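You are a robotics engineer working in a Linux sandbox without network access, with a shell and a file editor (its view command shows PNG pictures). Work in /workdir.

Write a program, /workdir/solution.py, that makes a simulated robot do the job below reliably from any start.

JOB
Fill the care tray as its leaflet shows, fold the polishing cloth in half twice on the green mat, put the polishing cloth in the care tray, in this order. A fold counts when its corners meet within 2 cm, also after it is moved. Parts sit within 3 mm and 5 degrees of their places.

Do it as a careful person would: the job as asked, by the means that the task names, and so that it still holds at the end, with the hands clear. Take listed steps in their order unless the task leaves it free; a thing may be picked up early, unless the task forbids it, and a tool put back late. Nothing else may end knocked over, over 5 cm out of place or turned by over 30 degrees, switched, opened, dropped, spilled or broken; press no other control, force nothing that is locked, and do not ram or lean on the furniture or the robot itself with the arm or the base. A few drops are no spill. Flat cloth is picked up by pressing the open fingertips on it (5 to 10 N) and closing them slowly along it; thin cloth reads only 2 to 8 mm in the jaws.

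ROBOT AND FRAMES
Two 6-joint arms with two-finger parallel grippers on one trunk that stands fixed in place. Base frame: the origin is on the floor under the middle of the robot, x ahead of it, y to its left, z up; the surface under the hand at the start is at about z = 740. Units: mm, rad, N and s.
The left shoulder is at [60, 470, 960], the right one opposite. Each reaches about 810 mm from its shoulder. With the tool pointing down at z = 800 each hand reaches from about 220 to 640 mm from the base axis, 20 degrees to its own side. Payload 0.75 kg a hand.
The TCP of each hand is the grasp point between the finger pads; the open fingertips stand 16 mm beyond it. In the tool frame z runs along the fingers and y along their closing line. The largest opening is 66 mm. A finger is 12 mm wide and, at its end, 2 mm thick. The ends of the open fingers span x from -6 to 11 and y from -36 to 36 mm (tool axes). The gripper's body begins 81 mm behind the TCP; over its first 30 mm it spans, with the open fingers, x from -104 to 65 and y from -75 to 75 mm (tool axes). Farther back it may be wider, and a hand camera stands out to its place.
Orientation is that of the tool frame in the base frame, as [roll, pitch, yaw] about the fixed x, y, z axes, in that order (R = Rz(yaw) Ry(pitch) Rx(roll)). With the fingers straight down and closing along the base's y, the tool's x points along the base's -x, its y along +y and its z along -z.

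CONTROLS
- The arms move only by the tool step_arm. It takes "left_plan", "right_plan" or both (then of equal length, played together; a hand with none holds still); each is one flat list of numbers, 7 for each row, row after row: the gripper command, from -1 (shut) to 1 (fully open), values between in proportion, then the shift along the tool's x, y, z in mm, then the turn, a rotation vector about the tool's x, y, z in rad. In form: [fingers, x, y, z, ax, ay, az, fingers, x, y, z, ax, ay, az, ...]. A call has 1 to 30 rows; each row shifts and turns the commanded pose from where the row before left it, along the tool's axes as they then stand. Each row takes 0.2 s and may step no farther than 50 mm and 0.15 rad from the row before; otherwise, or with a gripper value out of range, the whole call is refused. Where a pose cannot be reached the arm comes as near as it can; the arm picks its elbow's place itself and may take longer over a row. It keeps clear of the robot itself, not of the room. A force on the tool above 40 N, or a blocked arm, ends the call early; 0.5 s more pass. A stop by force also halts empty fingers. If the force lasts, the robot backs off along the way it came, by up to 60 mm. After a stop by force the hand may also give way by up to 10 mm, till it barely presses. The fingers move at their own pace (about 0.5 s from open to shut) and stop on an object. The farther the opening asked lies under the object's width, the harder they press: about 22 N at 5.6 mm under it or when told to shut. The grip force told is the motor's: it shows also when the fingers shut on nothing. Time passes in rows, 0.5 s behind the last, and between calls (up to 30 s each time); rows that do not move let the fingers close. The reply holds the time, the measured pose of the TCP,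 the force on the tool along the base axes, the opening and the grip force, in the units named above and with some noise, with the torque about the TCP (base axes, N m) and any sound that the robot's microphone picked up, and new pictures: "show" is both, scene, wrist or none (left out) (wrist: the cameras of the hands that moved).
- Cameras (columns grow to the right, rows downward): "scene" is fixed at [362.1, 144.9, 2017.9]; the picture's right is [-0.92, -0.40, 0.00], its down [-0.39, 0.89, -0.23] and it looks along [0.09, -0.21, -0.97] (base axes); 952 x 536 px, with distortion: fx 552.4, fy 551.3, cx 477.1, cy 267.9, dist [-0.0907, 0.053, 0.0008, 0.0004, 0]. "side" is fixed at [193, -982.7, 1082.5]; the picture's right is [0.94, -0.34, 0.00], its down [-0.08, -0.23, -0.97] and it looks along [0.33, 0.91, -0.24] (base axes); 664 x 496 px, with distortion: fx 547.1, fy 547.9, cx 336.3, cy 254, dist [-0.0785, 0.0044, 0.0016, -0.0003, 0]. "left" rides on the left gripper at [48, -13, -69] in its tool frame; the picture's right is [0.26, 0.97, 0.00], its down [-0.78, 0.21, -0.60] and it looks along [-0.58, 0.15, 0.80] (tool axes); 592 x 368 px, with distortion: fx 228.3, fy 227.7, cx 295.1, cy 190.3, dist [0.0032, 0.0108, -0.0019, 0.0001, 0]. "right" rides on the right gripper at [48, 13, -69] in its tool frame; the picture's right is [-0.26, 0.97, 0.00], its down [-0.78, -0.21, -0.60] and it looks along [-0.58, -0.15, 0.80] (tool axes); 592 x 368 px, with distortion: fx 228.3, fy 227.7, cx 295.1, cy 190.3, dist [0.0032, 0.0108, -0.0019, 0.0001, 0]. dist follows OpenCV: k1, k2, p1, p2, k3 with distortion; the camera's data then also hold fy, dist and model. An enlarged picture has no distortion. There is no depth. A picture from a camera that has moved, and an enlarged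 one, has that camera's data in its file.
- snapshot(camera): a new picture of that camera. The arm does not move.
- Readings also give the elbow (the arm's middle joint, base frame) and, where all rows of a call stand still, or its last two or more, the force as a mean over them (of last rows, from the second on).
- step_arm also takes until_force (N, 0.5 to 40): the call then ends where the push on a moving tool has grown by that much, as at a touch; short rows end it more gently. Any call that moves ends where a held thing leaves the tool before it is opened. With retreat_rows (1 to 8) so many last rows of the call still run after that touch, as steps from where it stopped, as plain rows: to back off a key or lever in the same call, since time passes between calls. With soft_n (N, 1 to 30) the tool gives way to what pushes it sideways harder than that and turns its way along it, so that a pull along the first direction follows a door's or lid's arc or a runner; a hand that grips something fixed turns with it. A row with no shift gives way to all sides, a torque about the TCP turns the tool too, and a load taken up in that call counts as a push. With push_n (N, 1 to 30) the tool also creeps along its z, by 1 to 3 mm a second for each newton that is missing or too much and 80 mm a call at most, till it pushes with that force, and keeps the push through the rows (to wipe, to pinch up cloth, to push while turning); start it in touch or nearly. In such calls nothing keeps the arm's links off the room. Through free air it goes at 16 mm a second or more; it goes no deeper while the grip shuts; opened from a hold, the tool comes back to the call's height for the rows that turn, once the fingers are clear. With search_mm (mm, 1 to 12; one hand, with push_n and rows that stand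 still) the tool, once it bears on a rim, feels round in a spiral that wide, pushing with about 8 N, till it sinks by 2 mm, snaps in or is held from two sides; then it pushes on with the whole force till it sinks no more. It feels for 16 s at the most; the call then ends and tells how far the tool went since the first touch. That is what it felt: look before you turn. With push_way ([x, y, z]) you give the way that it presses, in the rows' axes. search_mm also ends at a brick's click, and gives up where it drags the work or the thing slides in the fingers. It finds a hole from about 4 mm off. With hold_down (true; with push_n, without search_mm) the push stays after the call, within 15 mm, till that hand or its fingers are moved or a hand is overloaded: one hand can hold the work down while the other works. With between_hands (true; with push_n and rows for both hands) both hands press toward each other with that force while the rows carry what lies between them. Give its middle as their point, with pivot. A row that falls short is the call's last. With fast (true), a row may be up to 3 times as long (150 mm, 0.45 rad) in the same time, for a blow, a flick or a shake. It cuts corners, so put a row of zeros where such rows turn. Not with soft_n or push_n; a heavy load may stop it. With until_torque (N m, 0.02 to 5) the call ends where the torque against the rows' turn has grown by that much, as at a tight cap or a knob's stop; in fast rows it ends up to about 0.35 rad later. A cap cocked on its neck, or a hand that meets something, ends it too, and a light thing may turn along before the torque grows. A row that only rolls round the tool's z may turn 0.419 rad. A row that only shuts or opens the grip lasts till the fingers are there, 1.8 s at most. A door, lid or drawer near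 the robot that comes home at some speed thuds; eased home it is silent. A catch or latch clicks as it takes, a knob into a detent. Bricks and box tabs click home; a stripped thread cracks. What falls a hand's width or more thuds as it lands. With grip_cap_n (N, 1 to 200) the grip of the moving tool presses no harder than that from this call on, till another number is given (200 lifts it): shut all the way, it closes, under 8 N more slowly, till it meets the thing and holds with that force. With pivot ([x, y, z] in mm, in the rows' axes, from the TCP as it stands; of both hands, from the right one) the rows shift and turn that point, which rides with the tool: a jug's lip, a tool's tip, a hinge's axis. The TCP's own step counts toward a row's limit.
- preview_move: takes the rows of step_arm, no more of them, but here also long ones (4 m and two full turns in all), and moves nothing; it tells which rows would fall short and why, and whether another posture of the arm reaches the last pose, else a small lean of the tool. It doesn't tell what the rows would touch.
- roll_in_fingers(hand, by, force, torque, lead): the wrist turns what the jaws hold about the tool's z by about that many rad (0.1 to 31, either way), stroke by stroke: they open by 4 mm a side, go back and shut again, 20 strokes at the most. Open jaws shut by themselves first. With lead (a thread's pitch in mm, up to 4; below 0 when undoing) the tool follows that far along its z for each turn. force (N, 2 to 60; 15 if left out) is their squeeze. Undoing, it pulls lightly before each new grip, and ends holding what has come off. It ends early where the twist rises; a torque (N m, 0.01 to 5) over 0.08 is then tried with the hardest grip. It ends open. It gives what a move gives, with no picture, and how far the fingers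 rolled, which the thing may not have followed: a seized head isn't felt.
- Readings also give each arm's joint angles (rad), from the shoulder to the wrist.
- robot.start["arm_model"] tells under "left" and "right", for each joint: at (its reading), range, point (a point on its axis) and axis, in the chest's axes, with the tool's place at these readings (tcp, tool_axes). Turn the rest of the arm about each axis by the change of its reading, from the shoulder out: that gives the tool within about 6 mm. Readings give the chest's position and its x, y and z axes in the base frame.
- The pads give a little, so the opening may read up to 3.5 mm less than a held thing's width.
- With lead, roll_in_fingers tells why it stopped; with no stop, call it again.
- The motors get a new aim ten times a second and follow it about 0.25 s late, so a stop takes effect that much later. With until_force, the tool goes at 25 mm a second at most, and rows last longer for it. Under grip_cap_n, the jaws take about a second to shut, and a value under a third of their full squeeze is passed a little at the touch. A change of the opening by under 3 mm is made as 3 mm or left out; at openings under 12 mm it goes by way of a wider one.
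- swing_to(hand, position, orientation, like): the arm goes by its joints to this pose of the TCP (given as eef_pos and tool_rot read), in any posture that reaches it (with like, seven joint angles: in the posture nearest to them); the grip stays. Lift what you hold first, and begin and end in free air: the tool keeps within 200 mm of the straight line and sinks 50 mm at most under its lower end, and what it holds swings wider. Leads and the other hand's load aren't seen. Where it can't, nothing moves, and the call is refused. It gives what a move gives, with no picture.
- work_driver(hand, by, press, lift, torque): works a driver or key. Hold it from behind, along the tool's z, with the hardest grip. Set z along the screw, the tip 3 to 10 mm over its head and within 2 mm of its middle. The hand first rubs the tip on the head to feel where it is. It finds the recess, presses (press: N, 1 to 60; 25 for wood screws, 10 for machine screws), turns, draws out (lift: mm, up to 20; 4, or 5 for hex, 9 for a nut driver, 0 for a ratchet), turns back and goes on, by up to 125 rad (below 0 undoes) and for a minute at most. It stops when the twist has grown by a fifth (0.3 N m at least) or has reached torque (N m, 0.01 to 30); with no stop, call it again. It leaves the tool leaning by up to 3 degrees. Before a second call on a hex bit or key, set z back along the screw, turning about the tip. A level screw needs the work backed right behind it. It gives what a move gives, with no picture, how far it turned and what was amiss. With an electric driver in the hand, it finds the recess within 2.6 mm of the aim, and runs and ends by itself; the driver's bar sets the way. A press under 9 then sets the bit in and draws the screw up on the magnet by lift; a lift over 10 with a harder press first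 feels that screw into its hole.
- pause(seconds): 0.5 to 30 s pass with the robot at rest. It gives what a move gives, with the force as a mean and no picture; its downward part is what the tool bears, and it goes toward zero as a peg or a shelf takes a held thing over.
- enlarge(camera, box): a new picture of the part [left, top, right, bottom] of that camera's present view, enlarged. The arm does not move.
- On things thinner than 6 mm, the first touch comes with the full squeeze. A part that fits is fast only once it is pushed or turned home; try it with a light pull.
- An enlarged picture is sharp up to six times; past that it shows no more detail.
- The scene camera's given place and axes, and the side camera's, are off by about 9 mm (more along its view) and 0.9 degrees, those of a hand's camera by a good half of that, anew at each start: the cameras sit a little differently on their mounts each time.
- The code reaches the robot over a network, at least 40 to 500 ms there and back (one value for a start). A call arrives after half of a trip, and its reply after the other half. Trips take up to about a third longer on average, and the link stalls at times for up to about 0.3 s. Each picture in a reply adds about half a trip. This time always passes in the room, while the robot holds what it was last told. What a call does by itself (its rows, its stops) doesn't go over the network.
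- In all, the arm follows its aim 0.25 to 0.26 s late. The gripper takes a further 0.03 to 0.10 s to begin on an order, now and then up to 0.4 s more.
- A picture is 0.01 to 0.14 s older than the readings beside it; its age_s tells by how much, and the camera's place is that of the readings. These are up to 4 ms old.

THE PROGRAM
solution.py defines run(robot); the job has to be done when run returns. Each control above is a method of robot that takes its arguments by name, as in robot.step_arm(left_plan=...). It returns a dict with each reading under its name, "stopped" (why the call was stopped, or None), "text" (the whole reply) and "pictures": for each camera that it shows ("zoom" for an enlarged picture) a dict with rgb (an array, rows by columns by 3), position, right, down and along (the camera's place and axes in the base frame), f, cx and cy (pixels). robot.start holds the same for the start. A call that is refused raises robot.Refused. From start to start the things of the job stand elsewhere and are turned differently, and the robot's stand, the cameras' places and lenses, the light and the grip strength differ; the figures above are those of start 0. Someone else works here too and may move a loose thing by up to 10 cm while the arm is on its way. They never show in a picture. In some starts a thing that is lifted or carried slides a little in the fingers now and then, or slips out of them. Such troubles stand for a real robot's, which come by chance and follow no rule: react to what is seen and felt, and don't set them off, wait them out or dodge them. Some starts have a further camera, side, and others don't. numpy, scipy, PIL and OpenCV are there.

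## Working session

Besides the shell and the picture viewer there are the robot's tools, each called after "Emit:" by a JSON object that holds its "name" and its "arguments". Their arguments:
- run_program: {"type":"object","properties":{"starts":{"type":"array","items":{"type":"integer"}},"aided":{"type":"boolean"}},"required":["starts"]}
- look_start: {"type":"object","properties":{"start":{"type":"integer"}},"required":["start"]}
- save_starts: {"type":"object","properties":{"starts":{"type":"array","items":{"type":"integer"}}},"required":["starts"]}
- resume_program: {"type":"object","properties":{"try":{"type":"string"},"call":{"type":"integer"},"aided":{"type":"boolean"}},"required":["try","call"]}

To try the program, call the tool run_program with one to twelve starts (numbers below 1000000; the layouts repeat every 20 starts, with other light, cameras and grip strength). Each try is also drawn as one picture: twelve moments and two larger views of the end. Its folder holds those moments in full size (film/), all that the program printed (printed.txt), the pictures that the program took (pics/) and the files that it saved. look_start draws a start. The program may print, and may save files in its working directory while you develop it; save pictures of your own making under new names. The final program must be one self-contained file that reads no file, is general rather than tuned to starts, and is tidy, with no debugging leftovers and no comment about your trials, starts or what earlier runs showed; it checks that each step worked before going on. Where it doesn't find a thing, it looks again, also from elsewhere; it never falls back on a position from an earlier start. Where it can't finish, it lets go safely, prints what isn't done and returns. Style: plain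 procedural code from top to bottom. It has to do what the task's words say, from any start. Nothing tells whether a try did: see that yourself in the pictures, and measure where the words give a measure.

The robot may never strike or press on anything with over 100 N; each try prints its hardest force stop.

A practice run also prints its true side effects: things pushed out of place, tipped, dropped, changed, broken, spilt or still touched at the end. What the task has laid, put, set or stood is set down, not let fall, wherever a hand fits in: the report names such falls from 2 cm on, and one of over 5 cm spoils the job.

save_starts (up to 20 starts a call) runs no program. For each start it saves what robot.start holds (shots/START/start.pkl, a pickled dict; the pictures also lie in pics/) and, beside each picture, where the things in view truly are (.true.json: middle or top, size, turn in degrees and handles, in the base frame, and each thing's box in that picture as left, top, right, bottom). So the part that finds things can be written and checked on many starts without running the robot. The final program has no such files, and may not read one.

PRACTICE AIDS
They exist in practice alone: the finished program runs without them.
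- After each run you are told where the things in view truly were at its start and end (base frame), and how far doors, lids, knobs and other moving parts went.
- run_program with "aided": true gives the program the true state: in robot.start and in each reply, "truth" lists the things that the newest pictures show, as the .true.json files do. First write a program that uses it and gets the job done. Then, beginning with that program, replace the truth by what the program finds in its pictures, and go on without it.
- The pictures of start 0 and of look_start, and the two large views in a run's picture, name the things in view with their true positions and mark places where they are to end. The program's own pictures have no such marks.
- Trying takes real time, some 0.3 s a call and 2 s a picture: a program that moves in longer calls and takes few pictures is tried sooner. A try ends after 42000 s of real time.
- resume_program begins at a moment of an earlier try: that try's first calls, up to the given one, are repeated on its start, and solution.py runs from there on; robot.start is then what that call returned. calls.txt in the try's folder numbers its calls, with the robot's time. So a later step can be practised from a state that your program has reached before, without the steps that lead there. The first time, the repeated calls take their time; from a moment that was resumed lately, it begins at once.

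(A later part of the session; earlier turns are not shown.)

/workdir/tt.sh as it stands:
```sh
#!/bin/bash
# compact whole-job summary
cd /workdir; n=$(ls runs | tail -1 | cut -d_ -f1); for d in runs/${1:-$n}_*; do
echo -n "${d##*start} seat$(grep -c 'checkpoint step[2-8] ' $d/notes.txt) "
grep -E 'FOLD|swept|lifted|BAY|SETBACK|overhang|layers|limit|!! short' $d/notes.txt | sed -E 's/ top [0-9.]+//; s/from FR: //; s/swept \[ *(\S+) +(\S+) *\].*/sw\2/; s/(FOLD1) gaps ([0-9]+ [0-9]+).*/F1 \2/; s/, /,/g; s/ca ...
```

Emit:
{"name": "run_program", "arguments": {"starts": [460,461,462,463,464,465,466,468,469,470,473,474], "aided": true}}

```text
start 460: the program ran to its end; ended at 162 s after 74 calls; force stops 0; side effects: none; picture: runs/104_start460/film.png
truly, at the start (base frame, mm): polish tin middle [408.0, 77.0, 759.0], turned 51.0 degrees; oil bottle middle [417.0, 250.0, 784.0], turned 156.0 degrees; wax brush middle [477.0, 109.0, 781.0], turned 90.0 degrees; beech touch up pen middle [550.0, 120.0, 792.0], turned -90.0 degrees; white touch up pen middle [550.0, 200.0, 792.0], turned -90.0 degrees; beech filler stick middle [453.0, 163.0, 770.0], turned -42.0 degrees; white filler stick middle [630.0, 123.0, 770.0], turned 21.0 degrees; polishing cloth middle [532.0, -113.0, 744.0], its own corners [[380.0, 14.0, 743.0], [397.0, -263.0, 743.0], [683.0, -231.0, 743.0], [668.0, 24.0, 743.0]], 94% lying open; green mat top [520.0, -115.0, 742.0], turned -90.0 degrees; care tray top [576.0, -420.0, 744.0], turned -90.0 degrees; care tray middle [520.0, -420.0, 755.0], turned -90.0 degrees
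truly, at the end (base frame, mm): polish tin middle [408.0, 77.0, 759.0], turned 51.0 degrees; oil bottle middle [417.0, 250.0, 784.0], turned 156.0 degrees; wax brush middle [477.0, 109.0, 781.0], turned 90.0 degrees; beech touch up pen middle [550.0, 120.0, 792.0], turned -90.0 degrees; white touch up pen middle [550.0, 200.0, 792.0], turned -90.0 degrees; beech filler stick middle [453.0, 163.0, 770.0], turned -42.0 degrees; white filler stick middle [630.0, 123.0, 770.0], turned 21.0 degrees; polishing cloth middle [532.0, -113.0, 744.0], its own corners [[380.0, 14.0, 743.0], [397.0, -263.0, 743.0], [683.0, -231.0, 743.0], [668.0, 24.0, 743.0]], 94% lying open; green mat top [520.0, -115.0, 742.0], turned -90.0 degrees; care tray top [576.0, -420.0, 744.0], turned -90.0 degrees; riser side middle [415.0, -730.0, 780.0], turned 90.0 degrees; riser divider middle [485.0, -730.0, 780.0], turned 90.0 degrees; care tray middle [520.0, -420.0, 755.0], turned -90.0 degrees; riser side middle [555.0, -730.0, 780.0], turned 90.0 degrees
Stopped: the polish tin was not found. Not done: putting the polish tin in the tray, putting the wax brush in the tray, putting the oil bottle in the tray, putting the beech pen in the tray, putting the white pen in the tray, putting the beech stick in the tray, putting the white stick in the tray, checking the filled tray, folding the cloth once, folding it a second time, squaring its corners, putting it in the tray.
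cpu 20.0

start 461: the program ran to its end; ended at 849 s after 387 calls; force stops 0; side effects: none; picture: runs/104_start461/film.png
truly, at the start (base frame, mm): polish tin middle [390.0, 226.0, 758.0], turned -56.0 degrees; oil bottle middle [627.0, 172.0, 784.0], turned 140.0 degrees; wax brush middle [643.0, 236.0, 781.0], turned -105.0 degrees; beech touch up pen middle [500.0, 170.0, 792.0], turned -90.0 degrees; white touch up pen middle [500.0, 250.0, 792.0], turned -90.0 degrees; beech filler stick middle [301.0, 187.0, 770.0], turned 121.0 degrees; white filler stick middle [412.0, 150.0, 770.0], turned -106.0 degrees; polishing cloth middle [482.0, -29.0, 744.0], its own corners [[330.0, 98.0, 743.0], [348.0, -179.0, 743.0], [633.0, -147.0, 743.0], [618.0, 108.0, 743.0]], 94% lying open; green mat top [470.0, -65.0, 742.0], turned -90.0 degrees; care tray top [526.0, -370.0, 744.0], turned -90.0 degrees; care tray middle [470.0, -370.0, 755.0], turned -90.0 degrees; small drawer box middle [570.0, 530.0, 762.0], turned -90.0 degrees
truly, at the end (base frame, mm): polish tin middle [347.0, -305.0, 764.0], turned -98.0 degrees; oil bottle middle [395.0, -350.0, 790.0], turned 71.0 degrees; wax brush middle [333.0, -365.0, 787.0], turned 157.0 degrees; beech touch up pen middle [399.0, -405.0, 794.0], turned -138.0 degrees; white touch up pen middle [399.0, -450.0, 794.0], turned -115.0 degrees; beech filler stick middle [345.0, -406.0, 776.0], turned 90.0 degrees; white filler stick middle [345.0, -450.0, 776.0], turned -90.0 degrees; polishing cloth middle [520.0, -371.0, 749.0], its own corners [[587.0, -438.0, 758.0], [587.0, -432.0, 745.0], [587.0, -432.0, 747.0], [590.0, -446.0, 750.0]], 27% lying open; green mat top [470.0,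 -65.0, 742.0], turned -90.0 degrees; care tray top [526.0, -370.0, 744.0], turned -90.0 degrees; riser side middle [365.0, -680.0, 780.0], turned 90.0 degrees; riser divider middle [435.0, -680.0, 780.0], turned 90.0 degrees; riser side middle [505.0, -680.0, 780.0], turned 90.0 degrees; care tray middle [470.0, -370.0, 755.0], turned -90.0 degrees; small drawer box middle [570.0, 530.0, 762.0], turned -90.0 degrees
Trying again: the polish tin is not where it was.
Trying again: the left hand may hold only the upper layer.
The parts and the folded cloth are in the tray.
cpu 34.4

start 462: the program ran to its end; ended at 702 s after 347 calls; force stops 0; side effects: none; picture: runs/104_start462/film.png
truly, at the start (base frame, mm): polish tin middle [659.0, 257.0, 758.0], turned -84.0 degrees; oil bottle middle [431.0, 317.0, 784.0], turned -110.0 degrees; wax brush middle [576.0, 201.0, 781.0], turned 81.0 degrees; beech touch up pen middle [500.0, 220.0, 792.0], turned -90.0 degrees; white touch up pen middle [500.0, 300.0, 792.0], turned -90.0 degrees; beech filler stick middle [585.0, 294.0, 770.0], turned -67.0 degrees; white filler stick middle [360.0, 213.0, 770.0], turned 85.0 degrees; polishing cloth middle [479.0, -26.0, 745.0], its own corners [[321.0, 93.0, 743.0], [353.0, -183.0, 743.0], [636.0, -136.0, 743.0], [608.0, 118.0, 743.0]], 94% lying open; green mat top [470.0, -15.0, 742.0], turned -90.0 degrees; care tray top [526.0, -320.0, 744.0], turned -90.0 degrees; care tray middle [470.0, -320.0, 755.0], turned -90.0 degrees
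truly, at the end (base frame, mm): polish tin middle [347.0, -255.0, 764.0], turned -121.0 degrees; oil bottle middle [395.0, -301.0, 790.0], turned 175.0 degrees; wax brush middle [332.0, -316.0, 787.0], turned 46.0 degrees; beech touch up pen middle [400.0, -355.0, 794.0], turned -142.0 degrees; white touch up pen middle [400.0, -400.0, 794.0], turned -127.0 degrees; beech filler stick middle [344.0, -357.0, 776.0], turned -90.0 degrees; white filler stick middle [345.0, -401.0, 776.0], turned 89.0 degrees; polishing cloth middle [520.0, -335.0, 749.0], its own corners [[583.0, -401.0, 753.0], [588.0, -404.0, 745.0], [585.0, -406.0, 746.0], [583.0, -405.0, 750.0]], 26% lying open; green mat top [470.0, -15.0, 742.0], turned -90.0 degrees; care tray top [526.0, -320.0, 744.0], turned -90.0 degrees; riser side middle [365.0, -630.0, 780.0], turned 90.0 degrees; riser divider middle [435.0, -630.0, 780.0], turned 90.0 degrees; riser side middle [505.0, -630.0, 780.0], turned 90.0 degrees; small drawer box middle [570.0, 580.0, 762.0], turned -90.0 degrees; care tray middle [470.0, -320.0, 755.0], turned -90.0 degrees
The parts and the folded cloth are in the tray.
cpu 26.0

start 463: the program ran to its end; ended at 774 s after 355 calls; force stops 0; side effects: none; picture: runs/104_start463/film.png
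truly, at the start (base frame, mm): polish tin middle [368.0, 330.0, 758.0], turned -145.0 degrees; oil bottle middle [591.0, 291.0, 784.0], turned 178.0 degrees; wax brush middle [396.0, 414.0, 781.0], turned 82.0 degrees; beech touch up pen middle [500.0, 270.0, 792.0], turned -90.0 degrees; white touch up pen middle [500.0, 350.0, 792.0], turned -90.0 degrees; beech filler stick middle [426.0, 256.0, 770.0], turned -60.0 degrees; white filler stick middle [314.0, 255.0, 770.0], turned 44.0 degrees; polishing cloth middle [479.0, 44.0, 744.0], its own corners [[339.0, 185.0, 743.0], [331.0, -93.0, 743.0], [618.0, -88.0, 743.0], [627.0, 168.0, 743.0]], 94% lying open; green mat top [470.0, 35.0, 742.0], turned -90.0 degrees; care tray top [526.0, -270.0, 744.0], turned -90.0 degrees; care tray middle [470.0, -270.0, 755.0], turned -90.0 degrees
truly, at the end (base frame, mm): polish tin middle [346.0, -204.0, 764.0], turned 167.0 degrees; oil bottle middle [397.0, -249.0, 790.0], turned 121.0 degrees; wax brush middle [332.0, -266.0, 787.0], turned -12.0 degrees; beech touch up pen middle [400.0, -305.0, 794.0], turned -132.0 degrees; white touch up pen middle [399.0, -350.0, 794.0], turned -133.0 degrees; beech filler stick middle [345.0, -306.0, 776.0], turned -89.0 degrees; white filler stick middle [344.0, -350.0, 776.0], turned 90.0 degrees; polishing cloth middle [523.0, -283.0, 748.0], its own corners [[586.0, -348.0, 753.0], [586.0, -349.0, 745.0], [585.0, -356.0, 746.0], [588.0, -354.0, 752.0]], 27% lying open; green mat top [470.0, 35.0, 742.0], turned -90.0 degrees; care tray top [526.0, -270.0, 744.0], turned -90.0 degrees; riser side middle [365.0, -580.0, 780.0], turned 90.0 degrees; riser divider middle [435.0, -580.0, 780.0], turned 90.0 degrees; riser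 side middle [505.0, -580.0, 780.0], turned 90.0 degrees; small drawer box middle [570.0, 630.0, 762.0], turned -90.0 degrees; care tray middle [470.0, -270.0, 755.0], turned -90.0 degrees
Trying again: the polish tin slipped out of the right hand.
The parts and the folded cloth are in the tray.
cpu 29.0

start 464: the program ran to its end; ended at 1002 s after 458 calls; force stops 0; side effects: none; picture: runs/104_start464/film.png
truly, at the start (base frame, mm): polish tin middle [411.0, 280.0, 758.0], turned -16.0 degrees; oil bottle middle [305.0, 204.0, 784.0], turned 141.0 degrees; wax brush middle [626.0, 303.0, 781.0], turned -102.0 degrees; beech touch up pen middle [500.0, 220.0, 792.0], turned -90.0 degrees; white touch up pen middle [500.0, 300.0, 792.0], turned -90.0 degrees; beech filler stick middle [534.0, 290.0, 770.0], turned -53.0 degrees; white filler stick middle [345.0, 358.0, 770.0], turned 68.0 degrees; polishing cloth middle [478.0, -18.0, 744.0], its own corners [[334.0, 118.0, 743.0], [335.0, -160.0, 743.0], [621.0, -145.0, 743.0], [622.0, 111.0, 743.0]], 94% lying open; green mat top [470.0, -15.0, 742.0], turned -90.0 degrees; care tray top [526.0, -320.0, 744.0], turned -90.0 degrees; small drawer box middle [570.0, 580.0, 762.0], turned -90.0 degrees; care tray middle [470.0, -320.0, 755.0], turned -90.0 degrees
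truly, at the end (base frame, mm): polish tin middle [350.0, -255.0, 764.0], turned -69.0 degrees; oil bottle middle [398.0, -300.0, 790.0], turned 72.0 degrees; wax brush middle [334.0, -316.0, 787.0], turned 163.0 degrees; beech touch up pen middle [402.0, -356.0, 794.0], turned -136.0 degrees; white touch up pen middle [401.0, -401.0, 794.0], turned -139.0 degrees; beech filler stick middle [347.0, -357.0, 776.0], turned -90.0 degrees; white filler stick middle [346.0, -402.0, 776.0], turned 90.0 degrees; polishing cloth middle [526.0, -334.0, 748.0], its own corners [[589.0, -401.0, 752.0], [587.0, -404.0, 746.0], [587.0, -406.0, 749.0], [589.0, -406.0, 751.0]], 26% lying open; green mat top [470.0, -15.0, 742.0], turned -90.0 degrees; care tray top [528.0, -321.0, 744.0], turned -90.0 degrees; riser side middle [365.0, -630.0, 780.0], turned 90.0 degrees; riser divider middle [435.0, -630.0, 780.0], turned 90.0 degrees; riser side middle [505.0, -630.0, 780.0], turned 90.0 degrees; small drawer box middle [570.0, 580.0, 762.0], turned -90.0 degrees; care tray middle [472.0, -321.0, 755.0], turned -90.0 degrees
Trying again: the oil bottle did not go into its hole.
Trying again: the oil bottle did not go into its hole.
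The parts and the folded cloth are in the tray.
cpu 48.1

start 465: the program ran to its end; ended at 310 s after 165 calls; force stops 0; side effects: none; picture: runs/104_start465/film.png
truly, at the start (base frame, mm): polish tin middle [612.0, 318.0, 758.0], turned -7.0 degrees; oil bottle middle [294.0, 393.0, 784.0], turned -30.0 degrees; wax brush middle [376.0, 254.0, 781.0], turned -67.0 degrees; beech touch up pen middle [450.0, 220.0, 792.0], turned -90.0 degrees; white touch up pen middle [450.0, 300.0, 792.0], turned -90.0 degrees; beech filler stick middle [528.0, 281.0, 770.0], turned -44.0 degrees; white filler stick middle [427.0, 367.0, 770.0], turned -178.0 degrees; polishing cloth middle [425.0, -5.0, 744.0], its own corners [[283.0, 133.0, 743.0], [280.0, -144.0, 743.0], [566.0, -134.0, 743.0], [571.0, 121.0, 743.0]], 93% lying open; green mat top [420.0, -15.0, 742.0], turned -90.0 degrees; care tray top [476.0, -320.0, 744.0], turned -90.0 degrees; care tray middle [420.0, -320.0, 755.0], turned -90.0 degrees
truly, at the end (base frame, mm): polish tin middle [299.0, -254.0, 764.0], turned -64.0 degrees; oil bottle middle [392.0, 241.0, 756.0], turned 142.0 degrees; wax brush middle [282.0, -315.0, 787.0], turned -146.0 degrees; beech touch up pen middle [450.0, 220.0, 792.0], turned -90.0 degrees; white touch up pen middle [450.0, 300.0, 792.0], turned -90.0 degrees; beech filler stick middle [528.0, 281.0, 770.0], turned -44.0 degrees; white filler stick middle [427.0, 367.0, 770.0], turned -178.0 degrees; polishing cloth middle [425.0, -5.0, 744.0], its own corners [[283.0, 133.0, 743.0], [280.0, -144.0, 743.0], [566.0, -134.0, 743.0], [571.0, 121.0, 743.0]], 93% lying open; green mat top [420.0, -15.0, 742.0], turned -90.0 degrees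; care tray top [476.0, -320.0, 744.0], turned -90.0 degrees; riser side middle [315.0, -630.0, 780.0], turned 90.0 degrees; riser divider middle [385.0, -630.0, 780.0], turned 90.0 degrees; riser side middle [455.0, -630.0, 780.0], turned 90.0 degrees; small drawer box middle [520.0, 580.0, 762.0], turned -90.0 degrees; care tray middle [420.0, -320.0, 755.0], turned -90.0 degrees; riser back middle [615.0, -710.0, 780.0], turned -90.0 degrees
Trying again: the oil bottle slipped out of the left hand.
Trying again: the oil bottle slipped out of the left hand.
Trying again: the oil bottle seems to be out of reach.
Trying again: the oil bottle seems to be out of reach.
Stopped: the oil bottle was not found. Not done: putting the oil bottle in the tray, putting the beech pen in the tray, putting the white pen in the tray, putting the beech stick in the tray, putting the white stick in the tray, checking the filled tray, folding the cloth once, folding it a second time, squaring its corners, putting it in the tray.
cpu 38.2

start 466: the program ran to its end; ended at 721 s after 348 calls; force stops 0; side effects: none; picture: runs/104_start466/film.png
truly, at the start (base frame, mm): polish tin middle [363.0, 207.0, 758.0], turned -30.0 degrees; oil bottle middle [640.0, 254.0, 784.0], turned -147.0 degrees; wax brush middle [442.0, 289.0, 781.0], turned -5.0 degrees; beech touch up pen middle [500.0, 220.0, 792.0], turned -90.0 degrees; white touch up pen middle [500.0, 300.0, 792.0], turned -90.0 degrees; beech filler stick middle [389.0, 284.0, 770.0], turned 134.0 degrees; white filler stick middle [299.0, 235.0, 770.0], turned 4.0 degrees; polishing cloth middle [462.0, 0.0, 744.0], its own corners [[311.0, 129.0, 743.0], [326.0, -149.0, 743.0], [612.0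, -120.0, 743.0], [600.0, 136.0, 743.0]], 94% lying open; green mat top [470.0, -15.0, 742.0], turned -90.0 degrees; care tray top [526.0, -320.0, 744.0], turned -90.0 degrees; care tray middle [470.0, -320.0, 755.0], turned -90.0 degrees
truly, at the end (base frame, mm): polish tin middle [347.0, -255.0, 764.0], turned -45.0 degrees; oil bottle middle [396.0, -300.0, 790.0], turned 138.0 degrees; wax brush middle [333.0, -317.0, 787.0], turned -90.0 degrees; beech touch up pen middle [399.0, -356.0, 794.0], turned -135.0 degrees; white touch up pen middle [398.0, -400.0, 794.0], turned -132.0 degrees; beech filler stick middle [344.0, -356.0, 776.0], turned 90.0 degrees; white filler stick middle [344.0, -401.0, 776.0], turned 88.0 degrees; polishing cloth middle [523.0, -330.0, 748.0], its own corners [[587.0, -397.0, 751.0], [584.0, -397.0, 745.0], [581.0, -405.0, 746.0], [588.0, -401.0, 750.0]], 26% lying open; green mat top [470.0, -15.0, 742.0], turned -90.0 degrees; care tray top [525.0, -321.0, 744.0], turned -90.0 degrees; riser side middle [365.0, -630.0, 780.0], turned 90.0 degrees; riser divider middle [435.0, -630.0, 780.0], turned 90.0 degrees; riser side middle [505.0, -630.0, 780.0], turned 90.0 degrees; care tray middle [469.0, -320.0, 755.0], turned -90.0 degrees; small drawer box middle [570.0, 580.0, 762.0], turned -90.0 degrees
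The parts and the folded cloth are in the tray.
cpu 28.8

start 468: the program ran to its end; ended at 765 s after 359 calls; force stops 0; side effects: none; picture: runs/104_start468/film.png
truly, at the start (base frame, mm): polish tin middle [384.0, 371.0, 758.0], turned 94.0 degrees; oil bottle middle [541.0, 319.0, 784.0], turned -16.0 degrees; wax brush middle [461.0, 475.0, 781.0], turned 172.0 degrees; beech touch up pen middle [500.0, 320.0, 792.0], turned -90.0 degrees; white touch up pen middle [500.0, 400.0, 792.0], turned -90.0 degrees; beech filler stick middle [667.0, 292.0, 770.0], turned 77.0 degrees; white filler stick middle [645.0, 460.0, 770.0], turned -85.0 degrees; polishing cloth middle [481.0, 89.0, 744.0], its own corners [[327.0, 214.0, 743.0], [349.0, -63.0, 743.0], [634.0, -27.0, 743.0], [615.0, 228.0, 743.0]], 94% lying open; green mat top [470.0, 85.0, 742.0], turned -90.0 degrees; care tray top [526.0, -220.0, 744.0], turned -90.0 degrees; care tray middle [470.0, -220.0, 755.0], turned -90.0 degrees; small drawer box middle [570.0, 680.0, 762.0], turned -90.0 degrees
truly, at the end (base frame, mm): polish tin middle [347.0, -154.0, 764.0], turned 33.0 degrees; oil bottle middle [397.0, -199.0, 790.0], turned -94.0 degrees; wax brush middle [333.0, -215.0, 787.0], turned 69.0 degrees; beech touch up pen middle [401.0, -254.0, 794.0], turned -125.0 degrees; white touch up pen middle [400.0, -300.0, 794.0], turned -131.0 degrees; beech filler stick middle [345.0, -255.0, 776.0], turned 90.0 degrees; white filler stick middle [345.0, -300.0, 776.0], turned -90.0 degrees; polishing cloth middle [526.0, -233.0, 748.0], its own corners [[591.0, -296.0, 752.0], [595.0, -298.0, 746.0], [592.0, -304.0, 747.0], [591.0, -303.0, 749.0]],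 26% lying open; green mat top [470.0, 85.0, 742.0], turned -90.0 degrees; care tray top [526.0, -219.0, 744.0], turned -90.0 degrees; riser side middle [365.0, -530.0, 780.0], turned 90.0 degrees; riser divider middle [435.0, -530.0, 780.0], turned 90.0 degrees; riser side middle [505.0, -530.0, 780.0], turned 90.0 degrees; small drawer box middle [570.0, 680.0, 762.0], turned -90.0 degrees
The parts and the folded cloth are in the tray.
cpu 28.4

start 469: the program ran to its end; ended at 793 s after 354 calls; force stops 1, the hardest at 40 N; side effects: none; picture: runs/104_start469/film.png
truly, at the start (base frame, mm): polish tin middle [462.0, 392.0, 758.0], turned 62.0 degrees; oil bottle middle [323.0, 239.0, 784.0], turned -144.0 degrees; wax brush middle [681.0, 169.0, 781.0], turned -97.0 degrees; beech touch up pen middle [500.0, 220.0, 792.0], turned -90.0 degrees; white touch up pen middle [500.0, 300.0, 792.0], turned -90.0 degrees; beech filler stick middle [340.0, 292.0, 770.0], turned 137.0 degrees; white filler stick middle [430.0, 268.0, 770.0], turned -160.0 degrees; polishing cloth middle [475.0, -32.0, 744.0], its own corners [[315.0, 85.0, 743.0], [351.0, -191.0, 743.0], [633.0, -140.0, 743.0], [602.0, 114.0, 743.0]], 94% lying open; green mat top [470.0, -15.0, 742.0], turned -90.0 degrees; care tray top [526.0, -320.0, 744.0], turned -90.0 degrees; care tray middle [470.0, -320.0, 755.0], turned -90.0 degrees
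truly, at the end (base frame, mm): polish tin middle [347.0, -255.0, 764.0], turned 6.0 degrees; oil bottle middle [395.0, -301.0, 790.0], turned -156.0 degrees; wax brush middle [332.0, -316.0, 787.0], turned -155.0 degrees; beech touch up pen middle [400.0, -356.0, 794.0], turned -130.0 degrees; white touch up pen middle [399.0, -401.0, 794.0], turned -137.0 degrees; beech filler stick middle [345.0, -356.0, 776.0], turned 91.0 degrees; white filler stick middle [345.0, -401.0, 776.0], turned -92.0 degrees; polishing cloth middle [525.0, -337.0, 748.0], its own corners [[591.0, -400.0, 752.0], [591.0, -409.0, 745.0], [592.0, -409.0, 747.0], [588.0, -405.0, 750.0]], 27% lying open; green mat top [470.0, -15.0, 742.0], turned -90.0 degrees; care tray top [526.0, -321.0, 744.0], turned -90.0 degrees; riser side middle [365.0, -630.0, 780.0], turned 90.0 degrees; riser divider middle [435.0, -630.0, 780.0], turned 90.0 degrees; riser side middle [505.0, -630.0, 780.0], turned 90.0 degrees; care tray middle [470.0, -321.0, 755.0], turned -90.0 degrees; small drawer box middle [570.0, 580.0, 762.0], turned -90.0 degrees
Trying again: the right hand did not get the cloth.
The parts and the folded cloth are in the tray.
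cpu 27.0

start 470: the program ran to its end; ended at 788 s after 371 calls; force stops 0; side effects: none; picture: runs/104_start470/film.png
truly, at the start (base frame, mm): polish tin middle [328.0, 380.0, 758.0], turned -175.0 degrees; oil bottle middle [584.0, 407.0, 784.0], turned 143.0 degrees; wax brush middle [694.0, 265.0, 781.0], turned 14.0 degrees; beech touch up pen middle [500.0, 270.0, 792.0], turned -90.0 degrees; white touch up pen middle [500.0, 350.0, 792.0], turned -90.0 degrees; beech filler stick middle [383.0, 291.0, 770.0], turned -90.0 degrees; white filler stick middle [324.0, 458.0, 770.0], turned 32.0 degrees; polishing cloth middle [482.0, 60.0, 744.0], its own corners [[338.0, 196.0, 743.0], [339.0, -82.0, 743.0], [625.0, -67.0, 743.0], [626.0, 188.0, 743.0]], 95% lying open; green mat top [470.0, 35.0, 742.0], turned -90.0 degrees; care tray top [526.0, -270.0, 744.0], turned -90.0 degrees; care tray middle [470.0, -270.0, 755.0], turned -90.0 degrees; small drawer box middle [570.0, 630.0, 762.0], turned -90.0 degrees
truly, at the end (base frame, mm): polish tin middle [346.0, -205.0, 764.0], turned 168.0 degrees; oil bottle middle [396.0, -249.0, 790.0], turned 63.0 degrees; wax brush middle [331.0, -267.0, 787.0], turned -84.0 degrees; beech touch up pen middle [400.0, -306.0, 794.0], turned -132.0 degrees; white touch up pen middle [399.0, -350.0, 794.0], turned -135.0 degrees; beech filler stick middle [344.0, -306.0, 776.0], turned -89.0 degrees; white filler stick middle [344.0, -350.0, 776.0], turned -92.0 degrees; polishing cloth middle [524.0, -283.0, 748.0], its own corners [[593.0, -339.0, 751.0], [591.0, -352.0, 745.0], [592.0, -353.0, 747.0], [587.0, -355.0, 750.0]], 26% lying open; green mat top [470.0, 35.0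, 742.0], turned -90.0 degrees; care tray top [525.0, -270.0, 744.0], turned -90.0 degrees; riser side middle [365.0, -580.0, 780.0], turned 90.0 degrees; riser divider middle [435.0, -580.0, 780.0], turned 90.0 degrees; riser side middle [505.0, -580.0, 780.0], turned 90.0 degrees; small drawer box middle [570.0, 630.0, 762.0], turned -90.0 degrees; care tray middle [469.0, -270.0, 755.0], turned -90.0 degrees
Trying again: the left hand may hold only the upper layer.
The parts and the folded cloth are in the tray.
cpu 26.8

start 473: the program ran to its end; ended at 694 s after 349 calls; force stops 0; side effects: none; picture: runs/104_start473/film.png
truly, at the start (base frame, mm): polish tin middle [644.0, 268.0, 758.0], turned -165.0 degrees; oil bottle middle [691.0, 182.0, 784.0], turned -3.0 degrees; wax brush middle [467.0, 283.0, 781.0], turned -112.0 degrees; beech touch up pen middle [550.0, 220.0, 792.0], turned -90.0 degrees; white touch up pen middle [550.0, 300.0, 792.0], turned -90.0 degrees; beech filler stick middle [400.0, 352.0, 770.0], turned -49.0 degrees; white filler stick middle [613.0, 350.0, 770.0], turned -53.0 degrees; polishing cloth middle [528.0, -30.0, 744.0], its own corners [[375.0, 96.0, 743.0], [394.0, -181.0, 743.0], [679.0, -148.0, 743.0], [664.0, 108.0, 743.0]], 94% lying open; green mat top [520.0, -15.0, 742.0], turned -90.0 degrees; care tray top [576.0, -320.0, 744.0], turned -90.0 degrees; care tray middle [520.0, -320.0, 755.0], turned -90.0 degrees
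truly, at the end (base frame, mm): polish tin middle [398.0, -255.0, 764.0], turned -146.0 degrees; oil bottle middle [445.0, -299.0, 790.0], turned -67.0 degrees; wax brush middle [383.0, -316.0, 787.0], turned 160.0 degrees; beech touch up pen middle [451.0, -356.0, 794.0], turned -136.0 degrees; white touch up pen middle [449.0, -401.0, 794.0], turned -115.0 degrees; beech filler stick middle [395.0, -356.0, 776.0], turned -90.0 degrees; white filler stick middle [394.0, -401.0, 776.0], turned -90.0 degrees; polishing cloth middle [583.0, -344.0, 748.0], its own corners [[644.0, -413.0, 750.0], [640.0, -416.0, 745.0], [643.0, -419.0, 747.0], [643.0, -417.0, 748.0]], 25% lying open; green mat top [520.0, -15.0, 742.0], turned -90.0 degrees; care tray top [576.0, -320.0, 744.0], turned -90.0 degrees; riser side middle [415.0, -630.0, 780.0], turned 90.0 degrees; riser divider middle [485.0, -630.0, 780.0], turned 90.0 degrees; riser side middle [555.0, -630.0, 780.0], turned 90.0 degrees; care tray middle [520.0, -320.0, 755.0], turned -90.0 degrees; small drawer box middle [620.0, 580.0, 762.0], turned -90.0 degrees
Trying again: the right hand did not get the cloth.
The parts and the folded cloth are in the tray.
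cpu 28.8

start 474: the program ran to its end; ended at 736 s after 346 calls; force stops 0; side effects: none; picture: runs/104_start474/film.png
truly, at the start (base frame, mm): polish tin middle [573.0, 430.0, 758.0], turned -13.0 degrees; oil bottle middle [645.0, 304.0, 784.0], turned -62.0 degrees; wax brush middle [319.0, 343.0, 781.0], turned 25.0 degrees; beech touch up pen middle [500.0, 270.0, 792.0], turned -90.0 degrees; white touch up pen middle [500.0, 350.0, 792.0], turned -90.0 degrees; beech filler stick middle [429.0, 344.0, 770.0], turned -62.0 degrees; white filler stick middle [434.0, 264.0, 770.0], turned -61.0 degrees; polishing cloth middle [485.0, 64.0, 744.0], its own corners [[332.0, 191.0, 743.0], [351.0, -87.0, 743.0], [636.0, -53.0, 743.0], [621.0, 202.0, 743.0]], 94% lying open; green mat top [470.0, 35.0, 742.0], turned -90.0 degrees; care tray top [526.0, -270.0, 744.0], turned -90.0 degrees; care tray middle [470.0, -270.0, 755.0], turned -90.0 degrees; small drawer box middle [570.0, 630.0, 762.0], turned -90.0 degrees
truly, at the end (base frame, mm): polish tin middle [347.0, -204.0, 764.0], turned -81.0 degrees; oil bottle middle [396.0, -250.0, 790.0], turned -136.0 degrees; wax brush middle [333.0, -266.0, 787.0], turned -74.0 degrees; beech touch up pen middle [399.0, -306.0, 794.0], turned -148.0 degrees; white touch up pen middle [399.0, -351.0, 794.0], turned -138.0 degrees; beech filler stick middle [344.0, -307.0, 776.0], turned -90.0 degrees; white filler stick middle [344.0, -351.0, 776.0], turned -92.0 degrees; polishing cloth middle [529.0, -283.0, 748.0], its own corners [[594.0, -347.0, 752.0], [594.0, -352.0, 745.0], [596.0, -353.0, 747.0], [593.0, -352.0, 750.0]], 27% lying open; green mat top [470.0, 35.0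, 742.0], turned -90.0 degrees; care tray top [525.0, -270.0, 744.0], turned -90.0 degrees; riser side middle [365.0, -580.0, 780.0], turned 90.0 degrees; riser divider middle [435.0, -580.0, 780.0], turned 90.0 degrees; riser side middle [505.0, -580.0, 780.0], turned 90.0 degrees; small drawer box middle [570.0, 630.0, 762.0], turned -90.0 degrees; care tray middle [469.0, -270.0, 755.0], turned -90.0 degrees
The parts and the folded cloth are in the tray.
cpu 26.6
```

```bash
cd /workdir && ./tt.sh 104; cat runs/104_start460/notes.txt | cut -c1-200 | tail -40; ls runs/104_start460 runs/104_start460/pics | head -60
```

```text
460 seat1 Stopped: the polish tin was not found. Not done: putting the polish tin in the tray, putting the wax brush in the tray,  
461 seat7 !polish tin is not where it was 56 F1 4 4 sw33.3 l2.9 31 !left hand may hold only the upper layer 314 sw30.8 l2.7 31 F1 8 8 F2 19 [-2,-8,-1] [-12,4,10] [-4,-12,10] sh[ 3. -7.] ap 19.5 F2 sq16 17 [-3,0,-2] [-8,0,11] [-3,-15,7] sh[ 0. -7.] ap 17.3 F2 sq18 18 [-2,0,-2] [-7,-3,12] [-3,-16,6] sh[ 1. -6.] ap 15.9 | oh -3.0 sw34.5 l3.5 31 BAY 15 [0,0,-2] [0,-6,11] [3,-14,3] 
462 seat7 F1 2 3 sw31.8 l5.0 20 F1 2 3 F2 16 [2,-2,-2] [-4,9,8] [-2,5,5] sh[ 0. -9.] ap 13.4 F2 sq16 16 [2,1,-2] [-8,2,11] [-4,-1,9] sh[ 1. -0.] ap 9.6 | oh -1.2 sw38.3 l7.2 14 BAY 10 [3,2,-1] [-2,5,7] [-2,1,4] 
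463 seat7 !polish tin slipped out of the right hand 73 F1 2 2 sw30.3 l3.8 26 F1 13 6 F2 21 [1,-6,-2] [-9,11,6] [-3,-1,7] sh[ 1. -11.] ap 20.7 F2 sq16 18 [3,2,-2] [-10,5,10] [-3,0,7] sh[ 3. -2.] ap 12.4 | oh -2.3 sw39.6 l3.8 26 BAY 11 [1,7,-1] [1,8,7] [3,2,6] 
464 seat7 !oil bottle did not go into its hole 195 !oil bottle did not go into its hole 241 SHORT SHORT F1 1 2 sw34. l5.0 28 F1 3 3 F2 13 [0,-1,-2] [-6,2,9] [-5,-5,3] sh[ 0. -2.] ap 7.9 | oh -2.0 sw36.2 l4.0 28 BAY 7 [0,2,-3] [2,5,3] [2,0,2] 
465 seat3 !oil bottle slipped out of the left hand 119 !oil bottle slipped out of the left hand 131 !oil bottle seems to be out of reach 137 !oil bottle seems to be out of reach 140 Stopped: the oil bottle was not found. Not done: putting the oil bottle in the tray, putting the beech pen in the tray,  
466 seat7  SHORT F1 3 4 sw26.9 l4.4 33 F1 3 2 F2 14 [1,-1,-2] [-2,9,8] [1,5,5] sh[ 0. -9.] ap 12.3 | oh -1.2 sw37.4 l3.6 34 BAY 11 [3,8,-1] [6,8,5] [7,4,4] 
468 seat7 F1 2 3 sw36.9 l8.5 29 F1 6 7 F2 30 [0,-7,-2] [-8,21,6] [-8,4,5] sh[ 0. -16.] ap 29.0 F2 sq16 18 [3,0,-2] [-11,9,6] [-13,-5,5] sh[ 7. -5.] ap 19.4 F2 sq18 15 [2,0,-2] [-6,3,5] [-9,-8,4] sh[ 2. -4.] ap 13.8 | oh -1.1 sw39.9 l3.6 33 BAY 9 [3,6,-1] [-1,8,5] [-1,1,2] 
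469 seat7  SHORT SHORT SHORT SHORT F1 2 2 sw26.9 l6.2 10 F1 1 4 F2 15 [0,-3,-2] [-8,4,8] [-7,-1,4] sh[ 0. -5.] ap 11.0 | oh -1.5 FORCE sw38.3 !right hand did not get the cloth 331 | oh -1.5 sw36.8 l5.2 3 BAY 11 [-1,0,-2] [-1,9,5] [-4,4,3] 
470 seat7 F1 2 2 sw33. l3.0 33 !left hand may hold only the upper layer 313 sw29.8 l2.8 33 F1 31 11 F2 36 [-4,-9,-2] [-14,25,4] [-18,5,4] sh[ 7. -24.] ap 37.1 F2 sq16 15 [-6,-3,-2] [-9,9,5] [-12,-6,4] sh[ 0. -6.] ap 15.6 | oh -2.1 sw37.3 l4.0 33 BAY 17 [-1,1,-2] [1,14,4] [-5,-2,3] 
473 seat7 F1 2 3 sw31. l5.0 33 F1 2 2 F2 12 [-1,0,-2] [-6,4,8] [-6,-2,4] sh[ 0. -2.] ap 7.2 | oh -1.8 sw36.7 !right hand did not get the cloth 327 | oh -1.8 sw36.4 l4.0 34 BAY 7 [-3,3,-2] [1,6,3] [0,2,1] 
474 seat7 F1 1 2 sw31.8 l5.1 33 F1 2 2 F2 15 [1,-1,-2] [-6,7,8] [-4,2,4] sh[ 0. -4.] ap 10.7 | oh -2.5 sw38.2 l3.8 33 BAY 9 [-2,1,-2] [-2,6,5] [-3,1,3] 
checkpoint step1 after call 48
   tray [-0.17 -0.07  0.02]
   seen stand 0.75 
   seen white stick 0.8 
   seen beech stick 0.8 
   seen white pen 0.83 
   seen beech pen 0.69 
   seen oil bottle 0.81 
   seen wax brush 0.76 
   seen polish tin 0.45 
   hunt polish tin [519.55 181.75 739.3 ] 0.45 [  0.     0.     1.   408.55  79.53 739.3 ]
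   hunt polish tin [430.33 302.34 739.3 ] 0.23 [ -0.26  -0.97   0.   525.08 379.35 764.33]
   hunt polish tin [428.51  22.34 739.3 ] 0.44 [ -0.     0.     1.   408.08  77.95 742.9 ]
   hunt polish tin [710.32 300.52 739.3 ] 0.32 [ -0.03  -1.     0.   880.31 437.05 764.28]
   hunt polish tin [708.5   20.52 739.3 ] 0.29 [ -1.    -0.01  -0.   829.81 -52.09 764.3 ]
   hunt polish tin [ 426.69 -257.65  739.3 ] 0.36 [  -0.07    1.     -0.    364.26 -268.55  764.29]
   hunt polish tin [ 706.68 -259.47  739.3 ] 0.37 [   0.01    1.      0.    652.19 -300.69  764.3 ]
   hunt polish tin [ 424.87 -537.65  739.3 ] 0.28 [  -1.      0.02   -0.    506.61 -496.44  764.3 ]
   hunt polish tin [ 704.86 -539.47  739.3 ] 0.35 [  -0.     -0.      1.    888.6  -434.88  739.29]
   hunt left polish tin [408.55  79.53 739.3 ] 0.36 [  0.87   0.5   -0.   352.92  45.4  764.31]
   hunt left polish tin [519.55 181.75 739.3 ] 0.27 [  0.69   0.72  -0.   559.11  46.45 764.31]
   hunt left polish tin [430.33 302.34 739.3 ] 0.25 [ -0.22   0.97  -0.   426.98 377.74 764.3 ]
   hunt left polish tin [428.51  22.34 739.3 ] 0.47 [  1.    -0.02  -0.   343.81  41.62 767.94]
   hunt left polish tin [710.32 300.52 739.3 ] 0.36 [  0.03   1.     0.   599.44 340.01 764.32]
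checkpoint step2 after call 74
runs/104_start460:
calls.txt
ckpt_step1.pkl
ckpt_step2.pkl
film
film.png
log.pkl
notes.txt
pics
printed.txt
solution.py

runs/104_start460/pics:
000_left.json
000_left.png
000_right.json
000_right.png
000_scene.json
000_scene.png
000_side.json
000_side.png
002_scene.json
002_scene.png
003_scene.json
003_scene.png
004_zoom.json
004_zoom.png
007_zoom.json
007_zoom.png
009_left.json
009_left.png
012_left.json
012_left.png
014_left.json
014_left.png
017_left.json
017_left.png
020_left.json
020_left.png
023_left.json
023_left.png
025_left.json
025_left.png
028_left.json
028_left.png
031_left.json
031_left.png
035_zoom.json
035_zoom.png
037_right.json
037_right.png
040_right.json
040_right.png
042_right.json
042_right.png
045_right.json
045_right.png
047_right.json
047_right.png
050_right.json
```

```bash
cd /workdir && cat s4_parts_eye.py
```

```text
# ---------------------------------------------------------------- seeing the parts
# A part's pose has its origin in the middle of its foot and z along its height.

def shape_of(name):
    return STAND if name == "stand" else PARTS[name]


def distance_to(name, pose, points):
    """Roughly how far these points lie outside that thing; below zero inside it."""
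    shape, local = shape_of(name), (points - pose[:3, 3]) @ pose[:3, :3]
    height = local[..., 2]
    if "box" in shape:
        aside = (np.abs(local[..., :2]) - shape["box"]).max(-1)
    else:
        levels = np.array([piece[1:] for piece in shape["stack"]], float)
        aside = np.hypot(local[..., 0], local[..., 1]) - np.interp(height, levels[:, :2].ravel(), levels[:, 2:].ravel())
    return np.maximum(aside, np.maximum(-height, height - shape["height"]))


def pieces_of(name):
    """The thing as convex pieces: the colour and the corners of each."""
    shape = shape_of(name)
    if "box" in shape:
        (x, y), z = shape["box"], shape["height"]
        return [(shape["colour"], np.array([(i * x, j * y, k * z) for i in (-1, 1) for j in (-1, 1) for k in (0, 1)], float))]
    return [(colour, np.vstack([ring(UP * low, lower, 16)[:, 0], ring(UP * high, upper, 16)[:, 0]]))
            for colour, low, high, lower, upper in shape["stack"]]


def own_outline(name, eye):
    """The edges and the limbs of a thing in its own frame, for a camera at `eye` in that frame."""
    shape, lines = shape_of(name), []
    if "box" in shape:
        corners = pieces_of(name)[0][1]
        for a, b in [(a, b) for a in range(8) for b in range(a) if a ^ b in (1, 2, 4)]:
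            middle = (corners[a] + corners[b]) / 2
            lines.append(straight(corners[a], corners[b], unit(corners.mean(0) - middle),
                                  int(np.linalg.norm(corners[a] - corners[b]) / 3) + 2))
        return np.vstack(lines)
    below, was_facing = None, eye[2] < 0
    for colour, low, high, lower, upper in shape["stack"] + [(None, shape["height"], None, 0, 0)]:
        rim = ring(UP * low, max(lower, below[1]) if below else lower, 16 + int(shape["width"]))
        if colour:
            limb = (lower + (upper - lower) / (high - low) * (eye[2] - low)) / np.hypot(eye[0], eye[1])
            facing = -rim[:, 2] @ heading(bearing(eye)) > limb
            for sign in (-1, 1) if abs(limb) < 0.98 else ():
                outward = heading(bearing(eye) + sign * np.arccos(limb))
                lines.append(straight(UP * low + lower * outward, UP * high + upper * outward, -outward, int((high - low) / 3)))
        else:
            facing = np.full(len(rim), eye[2] > low)
        lines.append(rim[(facing != was_facing) | facing & bool(colour and below and below[0] != colour)])
        below, was_facing = (colour, upper), facing
    return np.vstack(lines)


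def visible_outline(w, view, name, pose):
    """Those rows of the thing's own outline that neither it, the tray nor another known thing covers."""
    eye = view.pose[:3, 3]
    outline = own_outline(name, carry(np.linalg.inv(pose), eye))
    points = carry(pose, outline[:, 0])
    rays = points[:, None] + unit(eye - points)[:, None] * np.r_[1:12, 12:130:3][:, None]
    in_tray = carry(np.linalg.inv(tray_pose(w)), points)
    sunk = (np.abs(in_tray[:, :2]) < TRAY_HALF).all(1) & (in_tray[:, 0] < INSERT_END) & (in_tray[:, 2] < INSERT_TOP - 1.5)
    free = (distance_to(name, pose, rays).min(1) > -0.25) & ~sunk
    for other, place in w.parts.items():
        if other != name:
            free &= distance_to(other, place, rays).min(1) > 1
    return outline[free]


def pixels_per_mm(view, points):
    return view.focal[0] / np.maximum(20, (points - view.pose[:3, 3]) @ view.pose[:3, 2])


def fit_part(w, view, name, guess, spread, reach):
    """Fit a part's edges in a picture. `spread` holds, as columns, the twists by which it may be off.

    Bright or rounded things look a little larger or smaller than they are, so their swell is fitted too.
    Returns the pose and the share of its visible edges that were found where that pose has them."""
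    pose, amounts = guess, np.zeros(spread.shape[1] + 1)

    def placed(outline):
        return carry_outline(pose, outline - 0.25 * amounts[-1] * outline[:, 2:] * [[1], [0], [0]])

    for width in reaches(reach * pixels_per_mm(view, guess[:3, 3])):
        outline = visible_outline(w, view, name, pose)
        if len(outline) < 10:
            return pose, 0.0
        pixels, normals, found, visible = find_edges(view, view.tint, placed(outline), width, 0.07)
        outline, pixels, normals = (rows[found & visible] for rows in (outline, pixels, normals))
        for scale in (width, width / 2, width / 3):
            points, _, inward = np.moveaxis(placed(outline), 1, 0)
            slopes, misses = edge_slopes(view, points, normals), ((pixels - project(view, points)) * normals).sum(1)
            slopes = np.c_[twist_slopes(slopes, points, pose[:3, 3]) @ spread, -0.25 * (slopes * inward).sum(1)]
            amounts = amounts + robust_step(slopes, misses, max(scale, 1), np.eye(len(amounts)), amounts)[0]
            pose = nudged(guess, spread @ amounts[:-1])
    return pose, (np.abs(misses) < 0.6 + 0.4 * pixels_per_mm(view, points)).sum() / max(25, visible.sum())


def on_the_level(shift, swing=0.4):
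    """The spread of a thing that may have shifted and turned on a level top."""
    return np.diag([shift, shift, 0.3, 0.002, 0.002, swing])


def learn_cast(w, view):
    """Take the mat's margin as that camera's measure of colour."""
    margin = carry(mat_pose(w), oblong(UP * MAT_TOP, np.subtract(MAT_HALF, 8), 60)[:, 0])
    tints = sample(np.where(view.hidden[..., None], np.float32(np.nan), view.tint), project(view, margin))
    w.casts[view.name] = np.nanmedian(tints, axis=0)


def likeness(w, view, colour):
    """How much each pixel looks like that colour, from 0 to 1."""
    if colour not in view.likeness:
        middle, width = COLOURS[colour]
        away = (((view.tint - w.casts[view.name] - middle) / width) ** 2).sum(-1)
        view.likeness[colour] = (np.exp(-away ** 2 / 40) * ~view.hidden).astype(np.float32)
    return view.likeness[colour]


def paint(view, name, pose):
    """Weights for each of the thing's colours, high on it and negative just around it, and their top left pixel."""
    pieces, level = pieces_of(name), carry(np.linalg.inv(pose), view.pose[:3, 3])[2]
    pieces.sort(key=lambda piece: -abs(piece[1][:, 2].mean() - level))
    hulls = [project(view, carry(pose, corners)) for _, corners in pieces]
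    margin = int(4 * pixels_per_mm(view, pose[:3, 3])) + 1
    corner = np.vstack(hulls).min(0).astype(int) - margin
    labels = np.zeros((np.vstack(hulls).max(0).astype(int) + margin + 1 - corner)[::-1], np.uint8)
    colours = sorted({colour for colour, _ in pieces})
    for (colour, _), hull in zip(pieces, hulls):
        cv2.fillConvexPoly(labels, cv2.convexHull((hull - corner).round().astype(np.int32)), 1 + colours.index(colour))
    outside, weights, total = ndimage.distance_transform_edt(labels == 0) > margin / 4, {}, 1e-9
    for index, colour in enumerate(colours, 1):
        inside = labels == index
        if colour in COLOURS and inside.any():
            around, size = outside & (ndimage.distance_transform_edt(~inside) < margin), np.sqrt(inside.sum())
            weights[colour] = inside / size - around * size / max(around.sum(), 2.5 * size * margin)
            total += size
    return {colour: (weight / total).astype(np.float32) for colour, weight in weights.items()}, corner


def point_under(view, pixel, height):
    """The point at that height which an enlarged picture shows at this pixel."""
    ray = view.pose[:3, :3] @ np.r_[(pixel - view.centre) / view.focal, 1]
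    return view.pose[:3, 3] + ray * (height - view.pose[2, 3]) / ray[2]


def match_colours(w, view, name, pose, reach):
    """Slide the thing's colours over the picture, up to `reach` mm from this pose: the best score and pose."""
    weights, corner = paint(view, name, pose)
    reach, scores = int(reach * pixels_per_mm(view, pose[:3, 3])), 0
    for colour, weight in weights.items():
        window = cv2.warpAffine(likeness(w, view, colour), np.c_[np.eye(2), reach - corner],
                                tuple(int(size + 2 * reach) for size in weight.shape[::-1]))
        scores = scores + cv2.matchTemplate(window, weight, cv2.TM_CCORR)
    shift = np.array(np.unravel_index(scores.argmax(), scores.shape)[::-1]) - reach
    middle = carry(pose, UP * 0.6 * shape_of(name)["height"])
    return scores.max(), shifted(pose, point_under(view, project(view, middle) + shift, middle[2]) - middle)


def ground_under(w, point):
    """The point of the bench, mat or tray that lies under this one."""
    on_mat, in_tray = (carry(np.linalg.inv(pose), point)[:2] for pose in (mat_pose(w), tray_pose(w)))
    height = CLOTH_TOP if (np.abs(on_mat) < MAT_HALF).all() else 0
    if (np.abs(in_tray) < TRAY_HALF).all():
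        height = INSERT_TOP if in_tray[0] < INSERT_END else TRAY_FLOOR
    return np.array([point[0], point[1], bench_z(w) + height])


def standing(name, spot):
    return [frame(spot, turn(UP * yaw)) for yaw in ANY_TURN[:12 if "box" in shape_of(name) else 1]]


def lying(name, spot):
    shape = PARTS[name]
    rests = zip((0, np.pi / 2), shape["box"]) if "box" in shape else [(0, shape["width"] / 2)]
    return [frame(spot + UP * rise, turn(UP * yaw) @ turn([0, -np.pi / 2, 0]) @ turn(UP * roll)) @ frame(UP * -shape["height"] / 2)
            for roll, rise in rests for yaw in ANY_TURN]


def middle_of(name, pose):
    return carry(pose, UP * shape_of(name)["height"] / 2)


def in_view(view, name, pose):
    return (np.abs(project(view, middle_of(name, pose)) / view.rgb.shape[1::-1] - 0.5) < 0.8).all()


def is_possible(w, name, pose):
    """Whether the thing could be there: neither in the tray's wall nor in another thing."""
    middle = middle_of(name, pose)
    local = carry(np.linalg.inv(tray_pose(w)), middle)
    in_wall = -TRAY_WALL - 4 < (np.abs(local[:2]) - TRAY_HALF).max() < 4 and local[2] < TRAY_TOP + 4
    return not in_wall and all(distance_to(other, place, middle) > 2 for other, place in w.parts.items() if other != name)


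def search(w, view, name, guesses, reach):
    """A score of at most 1 and the likeliest pose of the thing within `reach` mm of one of these guesses.

    A pen's colour may not stand out from its stand, so there its edges suffice. Places where a hand has missed the thing score less."""
    in_stand = [w.parts["stand"] @ frame((0, y, 4)) for y in (-40, 40)] if "pen" in name and "stand" in w.parts else []
    rough = sorted((match_colours(w, view, name, pose, reach) for pose in guesses if in_view(view, name, pose)), key=lambda found: -found[0])
    best, tried = (0.0, None), []
    for least, pose in [(0.4, pose) for pose in in_stand if in_view(view, name, pose)] + [(0.0, pose) for _, pose in rough]:
        middle = middle_of(name, pose)
        if len(tried) < 10 and is_possible(w, name, pose) and sum(np.linalg.norm(middle - other) < 30 for other in tried) < 3:
            tried.append(middle)
            pose, edges = fit_part(w, view, name, pose if least else match_colours(w, view, name, pose, 10)[1], on_the_level(3), 3)
            score = np.sqrt(max(least, match_colours(w, view, name, pose, 0)[0]) * edges) * is_possible(w, name, pose)
            score *= 0.6 ** sum(missed == name and np.linalg.norm(place - middle) < 15 for missed, place in w.misses)
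            best = max(best, (score, pose), key=lambda found: found[0])
    return best
```

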